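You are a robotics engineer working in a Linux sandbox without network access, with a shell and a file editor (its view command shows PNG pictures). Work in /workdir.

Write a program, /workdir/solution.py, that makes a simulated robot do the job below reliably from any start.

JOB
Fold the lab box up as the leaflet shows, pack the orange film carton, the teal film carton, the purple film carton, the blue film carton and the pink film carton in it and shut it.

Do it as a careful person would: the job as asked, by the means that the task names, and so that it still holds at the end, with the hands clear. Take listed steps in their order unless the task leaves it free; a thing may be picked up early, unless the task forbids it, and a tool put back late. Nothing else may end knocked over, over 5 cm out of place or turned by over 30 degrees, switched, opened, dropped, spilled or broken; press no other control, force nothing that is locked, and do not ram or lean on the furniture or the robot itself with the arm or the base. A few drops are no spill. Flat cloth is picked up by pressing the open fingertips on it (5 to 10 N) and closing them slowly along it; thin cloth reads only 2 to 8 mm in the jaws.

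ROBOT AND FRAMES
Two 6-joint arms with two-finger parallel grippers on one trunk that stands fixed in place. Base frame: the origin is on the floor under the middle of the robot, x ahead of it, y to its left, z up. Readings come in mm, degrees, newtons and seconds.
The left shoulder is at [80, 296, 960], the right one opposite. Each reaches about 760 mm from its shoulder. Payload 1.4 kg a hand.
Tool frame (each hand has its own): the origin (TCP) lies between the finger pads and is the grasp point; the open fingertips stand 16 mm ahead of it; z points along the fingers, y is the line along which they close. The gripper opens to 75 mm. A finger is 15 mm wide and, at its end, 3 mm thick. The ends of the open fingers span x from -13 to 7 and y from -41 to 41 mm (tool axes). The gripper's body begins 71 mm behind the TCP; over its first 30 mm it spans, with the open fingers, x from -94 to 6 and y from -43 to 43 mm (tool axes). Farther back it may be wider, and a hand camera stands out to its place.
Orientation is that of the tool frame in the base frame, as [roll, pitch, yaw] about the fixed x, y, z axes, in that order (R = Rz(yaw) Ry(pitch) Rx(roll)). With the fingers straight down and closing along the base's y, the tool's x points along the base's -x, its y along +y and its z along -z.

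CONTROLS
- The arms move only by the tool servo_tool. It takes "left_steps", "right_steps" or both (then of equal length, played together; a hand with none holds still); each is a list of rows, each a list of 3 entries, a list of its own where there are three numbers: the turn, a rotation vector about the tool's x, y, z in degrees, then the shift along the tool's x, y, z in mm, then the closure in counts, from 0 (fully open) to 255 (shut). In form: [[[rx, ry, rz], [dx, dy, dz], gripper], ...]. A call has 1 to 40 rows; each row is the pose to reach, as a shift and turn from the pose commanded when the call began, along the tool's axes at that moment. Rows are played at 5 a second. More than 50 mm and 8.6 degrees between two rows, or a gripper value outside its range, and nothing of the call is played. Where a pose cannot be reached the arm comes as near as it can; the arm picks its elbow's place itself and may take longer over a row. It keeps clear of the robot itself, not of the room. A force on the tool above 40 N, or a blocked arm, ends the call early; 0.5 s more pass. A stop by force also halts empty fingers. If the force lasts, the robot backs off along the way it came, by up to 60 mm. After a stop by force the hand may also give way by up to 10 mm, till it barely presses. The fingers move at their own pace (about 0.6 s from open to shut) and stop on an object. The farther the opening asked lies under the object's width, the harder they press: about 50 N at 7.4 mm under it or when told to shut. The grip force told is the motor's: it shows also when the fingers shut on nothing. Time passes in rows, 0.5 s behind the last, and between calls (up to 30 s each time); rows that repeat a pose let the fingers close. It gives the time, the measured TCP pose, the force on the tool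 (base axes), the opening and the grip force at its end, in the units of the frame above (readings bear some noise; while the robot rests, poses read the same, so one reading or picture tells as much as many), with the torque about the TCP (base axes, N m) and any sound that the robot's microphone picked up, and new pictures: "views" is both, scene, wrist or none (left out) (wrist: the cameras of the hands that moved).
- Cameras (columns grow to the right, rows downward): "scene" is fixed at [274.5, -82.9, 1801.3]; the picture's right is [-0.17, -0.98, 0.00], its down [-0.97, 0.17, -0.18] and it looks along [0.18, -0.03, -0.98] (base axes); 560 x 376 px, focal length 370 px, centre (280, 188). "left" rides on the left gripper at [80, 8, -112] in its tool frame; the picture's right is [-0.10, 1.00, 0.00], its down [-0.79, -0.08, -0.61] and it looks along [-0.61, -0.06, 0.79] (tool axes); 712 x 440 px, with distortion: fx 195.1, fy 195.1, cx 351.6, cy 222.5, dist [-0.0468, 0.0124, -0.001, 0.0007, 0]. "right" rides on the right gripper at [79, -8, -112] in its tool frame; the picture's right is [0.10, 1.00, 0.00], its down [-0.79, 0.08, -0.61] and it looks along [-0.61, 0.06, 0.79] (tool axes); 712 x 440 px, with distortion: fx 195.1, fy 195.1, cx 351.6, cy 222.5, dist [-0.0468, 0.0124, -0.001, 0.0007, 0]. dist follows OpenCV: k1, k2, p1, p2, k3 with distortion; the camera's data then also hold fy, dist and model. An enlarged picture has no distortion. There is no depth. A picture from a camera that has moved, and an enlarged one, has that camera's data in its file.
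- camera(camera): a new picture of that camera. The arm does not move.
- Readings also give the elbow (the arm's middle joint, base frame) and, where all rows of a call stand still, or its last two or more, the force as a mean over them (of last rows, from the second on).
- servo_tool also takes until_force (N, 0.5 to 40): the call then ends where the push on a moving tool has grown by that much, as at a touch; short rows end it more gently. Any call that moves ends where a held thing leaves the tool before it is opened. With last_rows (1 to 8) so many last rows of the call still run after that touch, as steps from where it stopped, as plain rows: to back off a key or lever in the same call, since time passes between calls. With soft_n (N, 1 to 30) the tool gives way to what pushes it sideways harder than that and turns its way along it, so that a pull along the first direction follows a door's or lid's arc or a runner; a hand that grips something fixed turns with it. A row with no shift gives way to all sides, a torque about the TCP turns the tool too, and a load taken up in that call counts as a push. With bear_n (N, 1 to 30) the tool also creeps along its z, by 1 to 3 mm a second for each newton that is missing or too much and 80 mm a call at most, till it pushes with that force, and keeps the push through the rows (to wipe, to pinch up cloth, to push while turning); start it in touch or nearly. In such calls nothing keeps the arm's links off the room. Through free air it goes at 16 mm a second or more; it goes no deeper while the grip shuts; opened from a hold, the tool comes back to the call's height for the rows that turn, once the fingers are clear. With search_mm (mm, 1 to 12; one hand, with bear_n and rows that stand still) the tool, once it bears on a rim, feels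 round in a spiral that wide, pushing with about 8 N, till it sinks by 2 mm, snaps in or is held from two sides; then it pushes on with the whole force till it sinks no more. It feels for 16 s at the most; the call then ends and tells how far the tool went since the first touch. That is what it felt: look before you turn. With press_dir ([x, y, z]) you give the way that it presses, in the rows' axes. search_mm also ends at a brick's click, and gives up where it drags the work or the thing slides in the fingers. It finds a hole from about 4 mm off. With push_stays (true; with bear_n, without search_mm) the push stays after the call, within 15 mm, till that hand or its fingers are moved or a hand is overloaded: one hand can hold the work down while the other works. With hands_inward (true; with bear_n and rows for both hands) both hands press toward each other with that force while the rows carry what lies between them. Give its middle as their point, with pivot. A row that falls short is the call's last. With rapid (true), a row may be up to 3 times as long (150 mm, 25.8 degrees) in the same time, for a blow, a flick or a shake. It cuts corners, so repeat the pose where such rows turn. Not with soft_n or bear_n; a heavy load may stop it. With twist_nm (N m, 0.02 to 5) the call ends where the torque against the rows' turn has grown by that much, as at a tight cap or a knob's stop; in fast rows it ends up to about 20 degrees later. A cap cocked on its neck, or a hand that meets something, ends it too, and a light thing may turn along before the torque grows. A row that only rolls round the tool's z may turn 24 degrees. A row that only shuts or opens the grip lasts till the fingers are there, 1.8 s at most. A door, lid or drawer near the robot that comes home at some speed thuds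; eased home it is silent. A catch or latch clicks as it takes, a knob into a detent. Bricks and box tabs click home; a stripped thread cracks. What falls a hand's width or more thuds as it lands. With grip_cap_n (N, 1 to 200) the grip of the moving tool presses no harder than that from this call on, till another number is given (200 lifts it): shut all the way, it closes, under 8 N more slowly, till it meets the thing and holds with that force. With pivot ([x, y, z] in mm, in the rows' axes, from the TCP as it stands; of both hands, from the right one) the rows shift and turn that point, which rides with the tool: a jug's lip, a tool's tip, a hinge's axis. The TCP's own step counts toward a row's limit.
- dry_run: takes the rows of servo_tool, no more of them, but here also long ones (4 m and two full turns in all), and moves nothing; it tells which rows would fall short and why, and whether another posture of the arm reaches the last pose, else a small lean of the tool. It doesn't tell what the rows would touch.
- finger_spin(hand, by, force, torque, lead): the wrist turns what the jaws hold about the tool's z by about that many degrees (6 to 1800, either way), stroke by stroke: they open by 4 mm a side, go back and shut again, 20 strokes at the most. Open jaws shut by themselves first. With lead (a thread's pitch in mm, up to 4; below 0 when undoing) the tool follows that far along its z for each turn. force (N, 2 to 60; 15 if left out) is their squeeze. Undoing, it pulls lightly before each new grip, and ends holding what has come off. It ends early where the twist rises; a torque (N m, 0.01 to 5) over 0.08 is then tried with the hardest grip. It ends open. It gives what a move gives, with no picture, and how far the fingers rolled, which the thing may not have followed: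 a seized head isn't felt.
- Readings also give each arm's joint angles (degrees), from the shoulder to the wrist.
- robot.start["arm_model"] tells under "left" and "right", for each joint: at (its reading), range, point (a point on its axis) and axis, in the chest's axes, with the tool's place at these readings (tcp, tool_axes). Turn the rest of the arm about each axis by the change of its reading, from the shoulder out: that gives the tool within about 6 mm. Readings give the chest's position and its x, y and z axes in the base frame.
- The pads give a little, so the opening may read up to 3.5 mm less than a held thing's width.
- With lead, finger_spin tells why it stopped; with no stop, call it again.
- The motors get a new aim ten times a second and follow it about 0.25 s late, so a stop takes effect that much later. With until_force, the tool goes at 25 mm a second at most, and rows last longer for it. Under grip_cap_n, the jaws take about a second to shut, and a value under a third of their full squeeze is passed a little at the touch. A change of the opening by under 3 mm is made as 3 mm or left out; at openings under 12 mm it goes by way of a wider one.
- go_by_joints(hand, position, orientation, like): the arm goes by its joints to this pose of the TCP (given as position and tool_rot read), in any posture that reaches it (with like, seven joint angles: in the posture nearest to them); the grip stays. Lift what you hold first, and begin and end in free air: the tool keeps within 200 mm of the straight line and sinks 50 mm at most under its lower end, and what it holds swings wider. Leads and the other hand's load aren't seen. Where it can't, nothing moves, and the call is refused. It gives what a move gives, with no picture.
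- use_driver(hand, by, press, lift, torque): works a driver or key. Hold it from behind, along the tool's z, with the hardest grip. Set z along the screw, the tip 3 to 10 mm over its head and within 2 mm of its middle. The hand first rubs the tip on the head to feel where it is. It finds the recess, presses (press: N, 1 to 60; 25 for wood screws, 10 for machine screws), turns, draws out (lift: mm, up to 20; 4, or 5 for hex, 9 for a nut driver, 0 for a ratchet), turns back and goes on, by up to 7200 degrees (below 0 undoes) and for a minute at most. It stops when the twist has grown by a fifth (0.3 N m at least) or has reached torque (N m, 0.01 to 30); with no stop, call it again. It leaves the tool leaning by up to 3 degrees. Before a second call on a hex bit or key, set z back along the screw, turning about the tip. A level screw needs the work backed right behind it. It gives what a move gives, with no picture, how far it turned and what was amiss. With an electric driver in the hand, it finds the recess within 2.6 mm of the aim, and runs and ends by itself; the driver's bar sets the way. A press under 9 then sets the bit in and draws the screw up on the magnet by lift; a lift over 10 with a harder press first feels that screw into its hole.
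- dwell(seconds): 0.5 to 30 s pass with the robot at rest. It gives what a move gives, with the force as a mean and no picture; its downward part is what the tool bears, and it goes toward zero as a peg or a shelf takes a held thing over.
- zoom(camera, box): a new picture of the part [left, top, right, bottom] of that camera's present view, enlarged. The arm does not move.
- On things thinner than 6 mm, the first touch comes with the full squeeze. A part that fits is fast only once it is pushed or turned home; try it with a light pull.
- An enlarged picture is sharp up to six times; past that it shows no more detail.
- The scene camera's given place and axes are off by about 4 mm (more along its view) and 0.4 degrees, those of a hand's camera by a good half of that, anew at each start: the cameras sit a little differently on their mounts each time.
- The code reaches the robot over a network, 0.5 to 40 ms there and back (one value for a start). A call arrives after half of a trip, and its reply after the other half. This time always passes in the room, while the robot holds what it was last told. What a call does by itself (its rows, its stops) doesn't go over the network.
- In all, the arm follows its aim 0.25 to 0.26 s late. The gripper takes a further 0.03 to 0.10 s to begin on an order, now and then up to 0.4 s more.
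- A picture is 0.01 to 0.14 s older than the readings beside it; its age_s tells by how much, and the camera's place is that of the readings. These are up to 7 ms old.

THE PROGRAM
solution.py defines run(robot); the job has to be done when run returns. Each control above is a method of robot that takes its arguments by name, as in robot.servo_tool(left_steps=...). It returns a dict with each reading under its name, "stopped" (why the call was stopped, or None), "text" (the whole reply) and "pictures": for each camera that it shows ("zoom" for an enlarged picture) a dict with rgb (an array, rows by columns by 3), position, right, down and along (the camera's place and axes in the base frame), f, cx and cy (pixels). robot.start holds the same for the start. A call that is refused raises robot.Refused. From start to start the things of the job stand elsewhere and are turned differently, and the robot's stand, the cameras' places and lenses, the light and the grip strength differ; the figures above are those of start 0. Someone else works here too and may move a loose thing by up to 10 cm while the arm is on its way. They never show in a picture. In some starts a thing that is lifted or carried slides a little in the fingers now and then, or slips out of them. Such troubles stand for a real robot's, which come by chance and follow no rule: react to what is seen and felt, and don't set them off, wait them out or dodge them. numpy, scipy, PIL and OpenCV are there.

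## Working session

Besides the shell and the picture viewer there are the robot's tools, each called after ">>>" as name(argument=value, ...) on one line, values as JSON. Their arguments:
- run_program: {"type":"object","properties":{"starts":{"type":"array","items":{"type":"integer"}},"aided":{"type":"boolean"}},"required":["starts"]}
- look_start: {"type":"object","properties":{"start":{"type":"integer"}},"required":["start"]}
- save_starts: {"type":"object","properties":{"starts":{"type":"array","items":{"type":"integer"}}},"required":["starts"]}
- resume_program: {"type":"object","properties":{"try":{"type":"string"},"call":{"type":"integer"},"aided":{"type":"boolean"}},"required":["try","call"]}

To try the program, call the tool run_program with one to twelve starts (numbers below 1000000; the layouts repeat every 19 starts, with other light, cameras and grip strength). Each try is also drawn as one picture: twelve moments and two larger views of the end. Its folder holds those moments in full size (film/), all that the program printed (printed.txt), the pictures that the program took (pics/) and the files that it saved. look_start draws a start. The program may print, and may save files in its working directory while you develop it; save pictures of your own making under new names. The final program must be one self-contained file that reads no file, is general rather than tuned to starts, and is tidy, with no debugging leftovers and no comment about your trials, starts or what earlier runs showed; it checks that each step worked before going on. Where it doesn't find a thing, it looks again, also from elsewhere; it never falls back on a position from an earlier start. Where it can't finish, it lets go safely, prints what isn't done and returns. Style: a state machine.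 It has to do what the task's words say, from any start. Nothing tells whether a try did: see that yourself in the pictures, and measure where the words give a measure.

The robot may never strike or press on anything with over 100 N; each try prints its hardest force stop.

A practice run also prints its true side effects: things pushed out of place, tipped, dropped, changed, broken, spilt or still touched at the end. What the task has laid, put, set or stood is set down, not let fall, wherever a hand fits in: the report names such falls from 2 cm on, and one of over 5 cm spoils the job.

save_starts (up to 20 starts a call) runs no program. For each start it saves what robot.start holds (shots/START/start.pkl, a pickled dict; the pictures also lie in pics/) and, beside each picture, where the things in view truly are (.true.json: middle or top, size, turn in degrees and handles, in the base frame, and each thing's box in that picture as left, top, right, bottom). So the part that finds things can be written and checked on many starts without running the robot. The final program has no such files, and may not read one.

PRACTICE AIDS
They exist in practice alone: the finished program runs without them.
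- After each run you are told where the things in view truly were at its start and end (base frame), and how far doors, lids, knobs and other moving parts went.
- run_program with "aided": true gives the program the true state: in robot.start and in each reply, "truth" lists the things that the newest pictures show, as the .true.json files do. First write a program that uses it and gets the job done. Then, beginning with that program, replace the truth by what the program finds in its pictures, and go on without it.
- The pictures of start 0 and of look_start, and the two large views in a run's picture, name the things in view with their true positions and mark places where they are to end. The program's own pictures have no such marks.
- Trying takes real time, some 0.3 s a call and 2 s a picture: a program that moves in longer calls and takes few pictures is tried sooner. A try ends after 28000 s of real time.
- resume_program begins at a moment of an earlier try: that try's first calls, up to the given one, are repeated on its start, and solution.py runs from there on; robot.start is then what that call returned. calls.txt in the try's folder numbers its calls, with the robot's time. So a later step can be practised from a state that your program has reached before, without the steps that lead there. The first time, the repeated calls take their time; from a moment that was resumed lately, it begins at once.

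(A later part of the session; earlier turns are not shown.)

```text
truly, at the start (base frame, mm): lab box middle [332.0, 152.0, 741.0], turned -179.0 degrees; orange film carton middle [531.0, 87.0, 754.0], turned 21.0 degrees; lab box inside top [332.0, 151.0, 743.0], turned -179.0 degrees; teal film carton middle [627.0, 211.0, 754.0], turned -11.0 degrees; purple film carton middle [522.0, 15.0, 754.0], turned -11.0 degrees; blue film carton middle [504.0, -87.0, 758.0], turned -10.0 degrees; pink film carton middle [524.0, -216.0, 758.0], turned 40.0 degrees; lab box front wall middle [331.0, 253.0, 741.0], turned to -0.0 degrees (shut 90.0, open 0.0); lab box wall top middle [330.0, 280.0, 741.0], turned to -0.0 degrees (shut 90.0, open 0.0); lab box left side middle [437.0, 154.0, 741.0], turned to -0.0 degrees (shut 90.0, open 0.0); lab box left front ear middle [436.0, 256.0, 741.0], turned to -0.0 degrees (shut 90.0, open 0.0); lab box inner wall middle [330.0, 307.0, 741.0], turned to 0.0 degrees (shut 90.0, open 0.0); lab box right side middle [226.0, 151.0, 741.0], turned to -0.0 degrees (shut 90.0, open 0.0); lab box right front ear middle [225.0, 253.0, 741.0], turned to -0.0 degrees (shut 90.0, open 0.0); lab box back wall middle [333.0, 52.0, 741.0], turned to -0.0 degrees (shut 90.0, open 0.0); lab box left back ear middle [438.0, 53.0, 741.0], turned to 0.0 degrees (shut 90.0, open 0.0)
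truly, at the end (base frame, mm): lab box middle [346.0, 21.0, 741.0], turned -179.0 degrees; lab box inside top [346.0, 19.0, 743.0], turned -179.0 degrees; lab box wall top middle [345.0, 95.0, 789.0], turned to 94.2 degrees (shut 90.0, open 0.0); yellow-dotted cap middle [315.0, 475.0, 746.0], turned 90.0 degrees; lab box front wall middle [345.0, 98.0, 766.0], turned to 89.4 degrees (shut 90.0, open 0.0); lab box inner wall middle [345.0, 91.0, 765.0], turned to 85.0 degrees (shut 90.0, open 0.0); blue-dotted cap middle [410.0, 475.0, 746.0], turned 90.0 degrees; lab box back wall middle [348.0, -56.0, 766.0], turned to 87.5 degrees (shut 90.0, open 0.0); green-taped lens middle [315.0, 565.0, 773.0], turned -105.0 degrees; lab box left back ear middle [403.0, -51.0, 766.0], turned to 89.5 degrees (shut 90.0, open 0.0); green-dotted cap middle [220.0, 535.0, 746.0], turned 90.0 degrees; lab box lid middle [347.0, 14.0, 786.0], turned to 94.9 degrees (shut 90.0, open 0.0); lab box right side middle [265.0, 19.0, 766.0], turned to 89.7 degrees (shut 90.0, open 0.0); lab box right lid wing middle [269.0, 15.0, 768.0], turned to 89.8 degrees (shut 90.0, open 0.0); lab box left side middle [428.0, 23.0, 766.0], turned to 89.7 degrees (shut 90.0, open 0.0); grey lens cup middle [220.0, 625.0, 750.0], turned 90.0 degrees
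truly, parts that move: lab box front wall turns from 90 (shut) to 0 (open) degrees: -0 at the start, -0.1 to 90.7 on the way, 89.4 at the end; lab box wall top turns from 90 (shut) to 0 (open) degrees: -0 at the start, -0.4 to 97.5 on the way, 94.2 at the end; lab box left side turns from 90 (shut) to 0 (open) degrees: -0 at the start, -0 to 147 on the way, 89.7 at the end; lab box left front ear turns from 90 (shut) to 0 (open) degrees: -0 at the start, -29.1 to 138.3 on the way, 89.6 at the end; lab box inner wall turns from 90 (shut) to 0 (open) degrees: 0 at the start, 0 to 110.6 on the way, 85 at the end; lab box right side turns from 90 (shut) to 0 (open) degrees: -0 at the start, -0 to 146 on the way, 89.7 at the end; lab box right front ear turns from 90 (shut) to 0 (open) degrees: -0 at the start, -27.7 to 143.8 on the way, 89.6 at the end; lab box back wall turns from 90 (shut) to 0 (open) degrees: -0 at the start, -1 to 90.5 on the way, 87.5 at the end
The box is folded, packed and shut.

start 233: the program ran to its end; ended at 2206 s after 1113 calls; force stops 0; side effects: none; picture: runs/136_start233/film.png
truly, at the start (base frame, mm): lab box middle [328.0, 95.0, 741.0], turned 176.0 degrees; orange film carton middle [562.0, 38.0, 754.0], turned 94.0 degrees; lab box inside top [328.0, 93.0, 743.0], turned 176.0 degrees; teal film carton middle [519.0, -58.0, 754.0], turned 64.0 degrees; purple film carton middle [525.0, 155.0, 754.0], turned 114.0 degrees; blue film carton middle [514.0, -152.0, 758.0], turned -91.0 degrees; pink film carton middle [354.0, -290.0, 758.0], turned -5.0 degrees; lab box front wall middle [336.0, 196.0, 741.0], turned to -0.0 degrees (shut 90.0, open 0.0); lab box right side middle [223.0, 103.0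, 741.0], turned to -0.0 degrees (shut 90.0, open 0.0); lab box wall top middle [338.0, 223.0, 741.0], turned to -0.0 degrees (shut 90.0, open 0.0); lab box right front ear middle [231.0, 205.0, 741.0], turned to -0.0 degrees (shut 90.0, open 0.0); lab box lid middle [314.0, -101.0, 741.0], turned to 0.0 degrees (shut 90.0, open 0.0); lab box inner wall middle [340.0, 250.0, 741.0], turned to 0.0 degrees (shut 90.0, open 0.0); lab box lid flap middle [307.0, -191.0, 741.0], turned to 0.0 degrees (shut 90.0, open 0.0); lab box right lid wing middle [218.0, -97.0, 741.0], turned to 0.0 degrees (shut 90.0, open 0.0); lab box left side middle [434.0, 87.0, 741.0], turned to -0.0 degrees (shut 90.0, open 0.0)
truly, at the end (base frame, mm): lab box middle [348.0, 21.0, 741.0], turned -179.0 degrees; orange film carton middle [307.0, -13.0, 757.0], turned 90.0 degrees; lab box inside top [348.0, 19.0, 743.0], turned -179.0 degrees; teal film carton middle [392.0, -15.0, 757.0], turned 91.0 degrees; purple film carton middle [548.0, 181.0, 754.0], turned 90.0 degrees; blue film carton middle [484.0, -302.0, 758.0], turned -90.0 degrees; pink film carton middle [338.0, -303.0, 758.0], turned 0.0 degrees; lab box lid flap middle [350.0, -211.0, 869.0], turned to 64.0 degrees (shut 90.0, open 0.0); lab box right lid wing middle [272.0, -147.0, 826.0], turned to 89.4 degrees (shut 90.0, open 0.0); lab box lid middle [349.0, -154.0, 809.0], turned to -1.7 degrees (shut 90.0, open 0.0); lab box left lid wing middle [427.0, -146.0, 826.0], turned to 88.0 degrees (shut 90.0, open 0.0); yellow-dotted cap middle [315.0, 425.0, 746.0], turned 90.0 degrees; blue-dotted cap middle [410.0, 425.0, 746.0], turned 90.0 degrees; lab box wall top middle [347.0, 94.0, 790.0], turned to 74.3 degrees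 (shut 90.0, open 0.0); lab box front wall middle [347.0, 98.0, 766.0], turned to 89.6 degrees (shut 90.0, open 0.0); lab box right front ear middle [294.0, 94.0, 766.0], turned to 89.6 degrees (shut 90.0, open 0.0)
truly, parts that move: lab box front wall turns from 90 (shut) to 0 (open) degrees: -0 at the start, -0.1 to 90.6 on the way, 89.6 at the end; lab box right side turns from 90 (shut) to 0 (open) degrees: -0 at the start, -0 to 146 on the way, 88.7 at the end; lab box wall top turns from 90 (shut) to 0 (open) degrees: -0 at the start, -0.5 to 81.1 on the way, 74.3 at the end; lab box right front ear turns from 90 (shut) to 0 (open) degrees: -0 at the start, -27.5 to 144.3 on the way, 89.6 at the end; lab box lid turns from 90 (shut) to 0 (open) degrees: 0 at the start, -20.1 to 59.9 on the way, -1.7 at the end; lab box inner wall turns from 90 (shut) to 0 (open) degrees: 0 at the start, 0 to 138.8 on the way, 104.5 at the end; lab box lid flap turns from 90 (shut) to 0 (open) degrees: 0 at the start, 0 to 109.3 on the way, 64 at the end; lab box right lid wing turns from 90 (shut) to 0 (open) degrees: 0 at the start, 0 to 149.9 on the way, 89.4 at the end
Not done: 'pack' and all that follows it, because the purple carton does not go in.

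start 234: the program ran to its end; ended at 1907 s after 860 calls; force stops 0; side effects: none; picture: runs/136_start234/film.png
truly, at the start (base frame, mm): lab box middle [313.0, 24.0, 741.0], turned 175.0 degrees; orange film carton middle [551.0, 254.0, 754.0], turned -63.0 degrees; lab box inside top [313.0, 22.0, 743.0], turned 175.0 degrees; teal film carton middle [584.0, 156.0, 754.0], turned 174.0 degrees; purple film carton middle [489.0, 42.0, 754.0], turned 46.0 degrees; blue film carton middle [552.0, -253.0, 758.0], turned 40.0 degrees; pink film carton middle [502.0, -74.0, 758.0], turned 38.0 degrees; lab box back wall middle [305.0, -76.0, 741.0], turned to -0.0 degrees (shut 90.0, open 0.0); lab box lid middle [297.0, -172.0, 741.0], turned to 0.0 degrees (shut 90.0, open 0.0); lab box left back ear middle [410.0, -84.0, 741.0], turned to 0.0 degrees (shut 90.0, open 0.0); lab box wall top middle [323.0, 152.0, 741.0], turned to -0.0 degrees (shut 90.0, open 0.0); lab box front wall middle [321.0, 125.0, 741.0], turned to -0.0 degrees (shut 90.0, open 0.0); lab box inner wall middle [326.0, 179.0, 741.0], turned to 0.0 degrees (shut 90.0, open 0.0); lab box left lid wing middle [392.0, -182.0, 741.0], turned to 0.0 degrees (shut 90.0, open 0.0); lab box right back ear middle [200.0, -67.0, 741.0], turned to 0.0 degrees (shut 90.0, open 0.0); lab box right front ear middle [216.0, 135.0, 741.0], turned to -0.0 degrees (shut 90.0, open 0.0)
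truly, at the end (base frame, mm): lab box middle [345.0, 25.0, 741.0], turned -179.0 degrees; lab box inside top [345.0, 24.0, 743.0], turned -179.0 degrees; yellow-dotted cap middle [315.0, 425.0, 746.0], turned 90.0 degrees; blue-dotted cap middle [410.0, 425.0, 746.0], turned 90.0 degrees; lab box wall top middle [344.0, 99.0, 789.0], turned to 94.6 degrees (shut 90.0, open 0.0); lab box front wall middle [344.0, 102.0, 766.0], turned to 89.4 degrees (shut 90.0, open 0.0); green-taped lens middle [315.0, 515.0, 773.0], turned -105.0 degrees; lab box inner wall middle [344.0, 95.0, 765.0], turned to 84.6 degrees (shut 90.0, open 0.0); green-dotted cap middle [220.0, 485.0, 746.0], turned 90.0 degrees; white-taped lens middle [415.0, 515.0, 776.0], turned -95.0 degrees; lab box back wall middle [346.0, -52.0, 766.0], turned to 87.5 degrees (shut 90.0, open 0.0); lab box left back ear middle [400.0, -48.0, 766.0], turned to 89.4 degrees (shut 90.0, open 0.0); lab box lid middle [345.0, 18.0, 786.0], turned to 95.1 degrees (shut 90.0, open 0.0); lab box right side middle [263.0, 24.0, 766.0], turned to 89.8 degrees (shut 90.0, open 0.0); lab box right lid wing middle [268.0, 20.0, 768.0], turned to 89.6 degrees (shut 90.0, open 0.0); lab box left side middle [427.0, 26.0, 766.0], turned to 89.8 degrees (shut 90.0, open 0.0)
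truly, parts that move: lab box back wall turns from 90 (shut) to 0 (open) degrees: -0 at the start, -3.7 to 90.5 on the way, 87.5 at the end; lab box lid turns from 90 (shut) to 0 (open) degrees: 0 at the start, -20.2 to 95.1 on the way, 95.1 at the end; lab box left back ear turns from 90 (shut) to 0 (open) degrees: 0 at the start, -27.9 to 153.3 on the way, 89.4 at the end; lab box wall top turns from 90 (shut) to 0 (open) degrees: -0 at the start, -0.6 to 95 on the way, 94.6 at the end; lab box front wall turns from 90 (shut) to 0 (open) degrees: -0 at the start, -0.1 to 90.5 on the way, 89.4 at the end; lab box inner wall turns from 90 (shut) to 0 (open) degrees: 0 at the start, 0 to 107.5 on the way, 84.6 at the end; lab box left lid wing turns from 90 (shut) to 0 (open) degrees: 0 at the start, 0 to 152.8 on the way, 90.4 at the end; lab box right back ear turns from 90 (shut) to 0 (open) degrees: 0 at the start, -27.9 to 151.5 on the way, 89.4 at the end
The box is folded, packed and shut.

start 235: the program ran to its end; ended at 1189 s after 558 calls; force stops 4, the hardest at 84 N; side effects: lab box on the floor; picture: runs/136_start235/film.png
truly, at the start (base frame, mm): lab box middle [327.0, 110.0, 741.0], turned -168.0 degrees; orange film carton middle [584.0, 394.0, 754.0], turned 154.0 degrees; lab box inside top [327.0, 109.0, 743.0], turned -168.0 degrees; teal film carton middle [626.0, 60.0, 754.0], turned -79.0 degrees; purple film carton middle [541.0, 175.0, 754.0], turned 90.0 degrees; blue film carton middle [546.0, 17.0, 758.0], turned -84.0 degrees; pink film carton middle [519.0, 98.0, 758.0], turned 169.0 degrees; lab box front wall middle [305.0, 209.0, 741.0], turned to -0.0 degrees (shut 90.0, open 0.0); lab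 box wall top middle [299.0, 236.0, 741.0], turned to -0.0 degrees (shut 90.0, open 0.0); lab box inner wall middle [293.0, 262.0, 741.0], turned to 0.0 degrees (shut 90.0, open 0.0); lab box left front ear middle [408.0, 233.0, 741.0], turned to -0.0 degrees (shut 90.0, open 0.0); lab box right front ear middle [202.0, 188.0, 741.0], turned to -0.0 degrees (shut 90.0, open 0.0); lab box left side middle [430.0, 133.0, 741.0], turned to 0.0 degrees (shut 90.0, open 0.0); lab box right side middle [223.0, 88.0, 741.0], turned to 0.0 degrees (shut 90.0, open 0.0); lab box back wall middle [348.0, 12.0, 741.0], turned to -0.0 degrees (shut 90.0, open 0.0); lab box left back ear middle [451.0, 35.0, 741.0], turned to 0.0 degrees (shut 90.0, open 0.0)
truly, at the end (base frame, mm): lab box middle [492.0, -107.0, 2.0], turned 157.0 degrees; orange film carton middle [355.0, 417.0, 754.0], turned 90.0 degrees; lab box inside top [492.0, -108.0, 3.0], turned 157.0 degrees; teal film carton middle [452.0, 310.0, 754.0], turned -91.0 degrees; purple film carton middle [541.0, 175.0, 754.0], turned 90.0 degrees; blue film carton middle [547.0, -172.0, 758.0], turned 105.0 degrees; yellow-dotted cap middle [365.0, 575.0, 746.0], turned 90.0 degrees; blue-dotted cap middle [460.0, 575.0, 746.0], turned 90.0 degrees; green-dotted cap middle [270.0, 635.0, 746.0], turned 90.0 degrees; green-taped lens middle [365.0, 665.0, 773.0], turned -105.0 degrees; white-taped lens middle [465.0, 665.0, 776.0], turned -95.0 degrees
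truly, parts that move: lab box front wall turns from 90 (shut) to 0 (open) degrees: -0 at the start, -0.1 to 68.1 on the way, 12.9 at the end; lab box wall top turns from 90 (shut) to 0 (open) degrees: -0 at the start, -3.2 to 9.1 on the way, 1.4 at the end; lab box inner wall turns from 90 (shut) to 0 (open) degrees: 0 at the start, 0 to 36.2 on the way, 32.2 at the end; lab box left front ear turns from 90 (shut) to 0 (open) degrees: -0 at the start, -27.3 to 139.4 on the way, 36.5 at the end; lab box right front ear turns from 90 (shut) to 0 (open) degrees: -0 at the start, -26.9 to 142.5 on the way, 84.2 at the end; lab box left side turns from 90 (shut) to 0 (open) degrees: 0 at the start, 0 to 145.9 on the way, 70.3 at the end; lab box right side turns from 90 (shut) to 0 (open) degrees: 0 at the start, 0 to 145.8 on the way, 85.7 at the end; lab box back wall turns from 90 (shut) to 0 (open) degrees: -0 at the start, -1.9 to 4.8 on the way, -1.4 at the end
Not done: 'roll front wall' and all that follows it, because the box is not to be seen.

start 236: the program ran to its end; ended at 1991 s after 937 calls; force stops 0; side effects: none; picture: runs/136_start236/film.png
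truly, at the start (base frame, mm): lab box middle [332.0, 27.0, 741.0], turned 173.0 degrees; orange film carton middle [370.0, 309.0, 754.0], turned 34.0 degrees; lab box inside top [331.0, 25.0, 743.0], turned 173.0 degrees; teal film carton middle [511.0, 356.0, 754.0], turned -177.0 degrees; purple film carton middle [538.0, 54.0, 754.0], turned -69.0 degrees; blue film carton middle [502.0, -155.0, 758.0], turned -170.0 degrees; pink film carton middle [510.0, -221.0, 758.0], turned 180.0 degrees; lab box inner wall middle [352.0, 180.0, 741.0], turned to 0.0 degrees (shut 90.0, open 0.0); lab box wall top middle [348.0, 154.0, 741.0], turned to -0.0 degrees (shut 90.0, open 0.0); lab box front wall middle [345.0, 127.0, 741.0], turned to -0.0 degrees (shut 90.0, open 0.0); lab box right front ear middle [240.0, 142.0, 741.0], turned to -0.0 degrees (shut 90.0, open 0.0); lab box left front ear middle [449.0, 115.0, 741.0], turned to -0.0 degrees (shut 90.0, open 0.0); lab box right side middle [227.0, 40.0, 741.0], turned to -0.0 degrees (shut 90.0, open 0.0); lab box left side middle [436.0, 13.0, 741.0], turned to -0.0 degrees (shut 90.0, open 0.0); lab box lid flap middle [295.0, -258.0, 741.0], turned to 0.0 degrees (shut 90.0, open 0.0); lab box back wall middle [319.0, -73.0, 741.0], turned to -0.0 degrees (shut 90.0, open 0.0)
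truly, at the end (base frame, mm): lab box middle [348.0, 30.0, 741.0], turned -179.0 degrees; lab box inside top [348.0, 29.0, 743.0], turned -179.0 degrees; lab box wall top middle [347.0, 104.0, 789.0], turned to 91.4 degrees (shut 90.0, open 0.0); lab box front wall middle [347.0, 107.0, 766.0], turned to 89.4 degrees (shut 90.0, open 0.0); lab box inner wall middle [348.0, 100.0, 766.0], turned to 87.7 degrees (shut 90.0, open 0.0); blue-dotted cap middle [410.0, 525.0, 746.0], turned 90.0 degrees; lab box back wall middle [349.0, -47.0, 766.0], turned to 87.7 degrees (shut 90.0, open 0.0); lab box lid middle [349.0, 23.0, 786.0], turned to 94.7 degrees (shut 90.0, open 0.0); lab box left back ear middle [404.0, -42.0, 766.0], turned to 89.9 degrees (shut 90.0, open 0.0); lab box right side middle [267.0, 29.0, 766.0], turned to 89.6 degrees (shut 90.0, open 0.0); lab box right lid wing middle [271.0, 25.0, 768.0], turned to 89.5 degrees (shut 90.0, open 0.0); lab box left side middle [430.0, 31.0, 766.0], turned to 89.6 degrees (shut 90.0, open 0.0); white-dotted cap middle [500.0, 660.0, 746.0], turned 90.0 degrees
truly, parts that move: lab box inner wall turns from 90 (shut) to 0 (open) degrees: 0 at the start, 0 to 127.6 on the way, 87.7 at the end; lab box wall top turns from 90 (shut) to 0 (open) degrees: -0 at the start, -0.4 to 93.1 on the way, 91.4 at the end; lab box front wall turns from 90 (shut) to 0 (open) degrees: -0 at the start, -0.1 to 90.6 on the way, 89.4 at the end; lab box right front ear turns from 90 (shut) to 0 (open) degrees: -0 at the start, -27.9 to 146.2 on the way, 89.6 at the end; lab box left front ear turns from 90 (shut) to 0 (open) degrees: -0 at the start, -30 to 137.6 on the way, 89.6 at the end; lab box right side turns from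 90 (shut) to 0 (open) degrees: -0 at the start, -0 to 146.6 on the way, 89.6 at the end; lab box left side turns from 90 (shut) to 0 (open) degrees: -0 at the start, -0 to 147.2 on the way, 89.6 at the end; lab box lid flap turns from 90 (shut) to 0 (open) degrees: 0 at the start, 0 to 109.6 on the way, 84.9 at the end
The box is folded, packed and shut.

start 237: the program ran to its end; ended at 1980 s after 886 calls; force stops 0; side effects: none; picture: runs/136_start237/film.png
truly, at the start (base frame, mm): lab box middle [292.0, -72.0, 741.0], turned 142.0 degrees; orange film carton middle [465.0, 285.0, 754.0], turned -122.0 degrees; lab box inside top [291.0, -74.0, 743.0], turned 142.0 degrees; teal film carton middle [530.0, 81.0, 754.0], turned -98.0 degrees; purple film carton middle [446.0, 164.0, 754.0], turned 44.0 degrees; blue film carton middle [499.0, -98.0, 758.0], turned 1.0 degrees; pink film carton middle [461.0, -169.0, 758.0], turned 158.0 degrees; green-taped lens middle [315.0, 515.0, 773.0], turned -105.0 degrees; green-dotted cap middle [220.0, 485.0, 746.0], turned 90.0 degrees; yellow-dotted cap middle [315.0, 425.0, 746.0], turned 90.0 degrees; grey lens cup middle [220.0, 575.0, 750.0], turned 90.0 degrees; blue-taped lens middle [315.0, 610.0, 769.0], turned -80.0 degrees; white-taped lens middle [415.0, 515.0, 776.0], turned -95.0 degrees; blue-dotted cap middle [410.0, 425.0, 746.0], turned 90.0 degrees; yellow-taped lens middle [415.0, 610.0, 763.0], turned -70.0 degrees; lab box left lid wing middle [244.0, -288.0, 741.0], turned to 0.0 degrees (shut 90.0, open 0.0)
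truly, at the end (base frame, mm): lab box middle [347.0, 25.0, 741.0], turned -178.0 degrees; lab box inside top [347.0, 23.0, 743.0], turned -178.0 degrees; yellow-dotted cap middle [315.0, 425.0, 746.0], turned 90.0 degrees; blue-dotted cap middle [410.0, 425.0, 746.0], turned 90.0 degrees; lab box wall top middle [345.0, 99.0, 789.0], turned to 92.2 degrees (shut 90.0, open 0.0); lab box front wall middle [344.0, 102.0, 766.0], turned to 89.4 degrees (shut 90.0, open 0.0); lab box inner wall middle [345.0, 95.0, 766.0], turned to 86.9 degrees (shut 90.0, open 0.0); green-taped lens middle [315.0, 515.0, 773.0], turned -105.0 degrees; lab box lid flap middle [345.0, 90.0, 768.0], turned to 86.3 degrees (shut 90.0, open 0.0); green-dotted cap middle [220.0, 485.0, 746.0], turned 90.0 degrees; white-taped lens middle [415.0, 515.0, 776.0], turned -95.0 degrees; lab box back wall middle [349.0, -52.0, 766.0], turned to 87.5 degrees (shut 90.0, open 0.0); lab box left back ear middle [403.0, -46.0, 766.0], turned to 90.0 degrees (shut 90.0, open 0.0); lab box lid middle [347.0, 18.0, 788.0], turned to 93.4 degrees (shut 90.0, open 0.0); lab box right side middle [265.0, 23.0, 766.0], turned to 89.7 degrees (shut 90.0, open 0.0); lab box right lid wing middle [270.0, 19.0, 770.0], turned to 89.3 degrees (shut 90.0, open 0.0)
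truly, parts that move: lab box left lid wing turns from 90 (shut) to 0 (open) degrees: 0 at the start, 0 to 153.4 on the way, 91.1 at the end; lab box right front ear turns from 90 (shut) to 0 (open) degrees: -0 at the start, -27.9 to 146.7 on the way, 89.6 at the end; lab box inner wall turns from 90 (shut) to 0 (open) degrees: -0 at the start, -0 to 129.9 on the way, 86.9 at the end; lab box wall top turns from 90 (shut) to 0 (open) degrees: -0 at the start, -0.4 to 93.5 on the way, 92.2 at the end; lab box left back ear turns from 90 (shut) to 0 (open) degrees: 0 at the start, -28.3 to 154 on the way, 90 at the end; lab box lid turns from 90 (shut) to 0 (open) degrees: -0 at the start, -19.5 to 93.7 on the way, 93.4 at the end; lab box back wall turns from 90 (shut) to 0 (open) degrees: -0 at the start, -0.1 to 90.5 on the way, 87.5 at the end; lab box left side turns from 90 (shut) to 0 (open) degrees: -0 at the start, -0 to 146.8 on the way, 89.5 at the end
The box is folded, packed and shut.
```

```bash
cd /workdir && ./sm 136 && wc -l src/[a-z]_*.py
```

```text
136_226 #clear@66 pickx5 putT #place@170 #sides@181 #ears@312 #roll@372 LEFT:roll_front click,click:clasp #square@442 #crease@471 #raise@678 #pack@719 pickx5 #shut@840 #check@871 END@880 lid94 rim90
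136_227 #clear@66 pickx4 #place@152 #sides@175 F40:lay_over ~FFE TROUBLE@227( lay_over) #ears@324 #roll@384 LEFT:roll_front click,click:clasp #square@456 #crease@485 #raise@693 #pack@734 pickx5 #shut@851 #check@882 END@891 lid95 rim92
136_228 #clear@66 pickx5 no dragx2 #place@176 #sides@198 F40:stroke #ears@332 #roll@392 LEFT:roll_front click,click:clasp #square@449 #crease@478 #raise@668 #pack@709 pickx5 #shut@827 #check@856 END@865 lid95 rim90
136_229 #clear@66 pickx5 putT #place@175 #sides@186 #ears@315 #roll@375 LEFT:roll_front click,click:clasp #square@431 #crease@460 #raise@667 #pack@708 pickx6 no #shut@828 #check@859 END@868 lid95 rim91
136_230 #clear@66 pickx5 dragx2 #place@197 #clear@202 #place@202 #sides@225 #ears@355 #roll@415 LEFT:roll_front click,click:clasp #square@472 #crease@501 #raise@706 #pack@747 pickx5 #shut@864 #check@895 END@904 lid94 rim79
136_231 #clear@66 pickx4 LEFT:pick TROUBLE@142( pick) drag pickx2 putT #place@223 #sides@246 #ears@378 #roll@438 LEFT:roll_front click,click:clasp #square@494 #crease@523 #raise@759 #pack@800 pickx5 putT putF #shut@927 #check@958 END@967 lid94 rim91
136_232 #clear@66 pickx5 #place@172 #sides@195 #ears@327 #roll@387 click,click:clasp #square@456 #crease@485 #raise@707 #pack@748 pickx5 #shut@866 #check@897 END@906 lid95 rim94
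136_233 #clear@66 pickx8 nox2 #place@205 #sides@216 ~NS #ears@347 #roll@415 click,click:clasp #square@471 #crease@500 #raise@721 #pack@762 pickx3 putFx3 TROUBLE@868(the purple carton does not go in lay_in) pick putFx3 ~FBEx2 TROUBLE@942(the purple carton does not go in lay_in) pick ~FBEx3 putFx3 TROUBLE@1016(the purple carton does not go in lay_in) pick ~FBEx3 putFx3 TROUBLE@1090(the purple carton does not go in lay_in) TROUBLE@1106( None) END@1113 rim74
136_234 #clear@66 pickx3 #place@128 #sides@150 #ears@295 #roll@363 LEFT:roll_front click,click:clasp #square@425 #crease@454 #raise@658 #pack@699 pickx5 #shut@822 #check@851 END@860 lid95 rim95
136_235 #clear@66 pickx4 putT drag #place@164 #sides@197 #ears@328 #roll@388 F40:stroke NOx2 ~frontx3 F48:press_tabs F84:press_tabs F51:press_tabs TROUBLE@482(the tabs do not hold roll_front_wall) ~frontx2 ~FFE MEET:roll_frontx2 TROUBLE@505(a pose was out of reach roll_front) MEET:withdraw thud,thud:rest>travel NOx4 TROUBLE@525(the box is not to be seen inspect) NOx4 TROUBLE@545(the box is not to be seen inspect) TROUBLE@551( None) END@558 
136_236 #clear@66 pickx7 dragx2 #place@245 #sides@267 #ears@398 #roll@458 LEFT:roll_front click,click:clasp #square@514 #crease@543 #raise@734 #pack@775 pickx5 #shut@899 #check@928 END@937 lid95 rim91
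136_237 #clear@66 pickx5 #place@173 #sides@196 #ears@327 #roll@387 LEFT:roll_front click,click:clasp #square@443 #crease@472 #raise@685 #pack@726 pickx5 #shut@848 #check@877 END@886 lid93 rim92
   157 src/a_geom.py
   125 src/b_model.py
    41 src/c_picture.py
    34 src/d_tips.py
   163 src/e_fit.py
   203 src/f_motion.py
   193 src/g_sight.py
    96 src/h_cartons.py
   399 src/k_fold.py
   367 src/m_pack.py
   254 src/z_job.py
  2032 total
```

```bash
cd /workdir && ./lg 136_start235 7000 roll
```

```text
== 136_start235
# roll_front_wall 388 inner 8/8;
TEXT 412 row 11 (left): FORCE at 40 N  roll_front_wall>lift>stroke inner 20/19;
look 430 r NO 0.32 53 [26 96 5] front 90/29 FFE 90/82
TEXT 439 row 11 (right): FORCE at 48 N  roll_front_wall>press_tabs>persist
TEXT 448 row 11 (right): FORCE at 84 N  roll_front_wall>press_tabs>persist
TEXT 465 row 11 (right): FORCE at 51 N  roll_front_wall>press_tabs>persist
look 479 l NO 0.25 136 [30 140 -12] front 70/0 FFE 90/84
look 482 l 0.84 83 [1 90 5] front 55/0 FFE 90/84
TROUBLE 482 the tabs do not hold roll_front_wall
look 491 r 0.75 85 [-1 -34 0] front 56/10 FFE 90/83 NFE 90/84
look 496 l 0.61 70 [-20 -71 -7] front 41/12 FFE 90/51 NFE 90/84
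TROUBLE 505 a pose was out of reach roll_front_wall>roll_front>persist
TEXT 510 heard: thud, thud withdraw>rest>travel
look 514 r NO 0.07 127 [-28 -214 23]
look 519 l NO 0.44 86 [-109 -271 29] front 36/?
look 522 l NO 0.12 117 [-29 -224 35] front 58/?
look 525 l NO 0.24 142 [-54 -230 -67] front 88/?
TROUBLE 525 the box is not to be seen roll_front_wall>inspect
look 534 r NO 0.07 120 [-28 -214 23]
look 539 l NO 0.37 175 [-26 -215 23] front 86/?
look 542 l NO 0.07 122 [-22 -235 42] front 54/?
look 545 l NO 0.29 113 [-54 -230 -67] front 91/?
TROUBLE 545 the box is not to be seen roll_front_wall>inspect
TROUBLE 551 None
END 558 t=1189 front 13 inner 32 FFE 36 NFE 84 FS 70 NS 86 FBE 80 NBE 84 {TIGHT low persist x3, TIGHT gap persist x3, TIGHT gap/joint persist x1, TIGHT gap/body/joint persist x2, MEET persist x2, TIGHT gap/joint withdraw x1, MEET withdraw x1, TIGHT joint travel x3, TIGHT joint withdraw x2}
```

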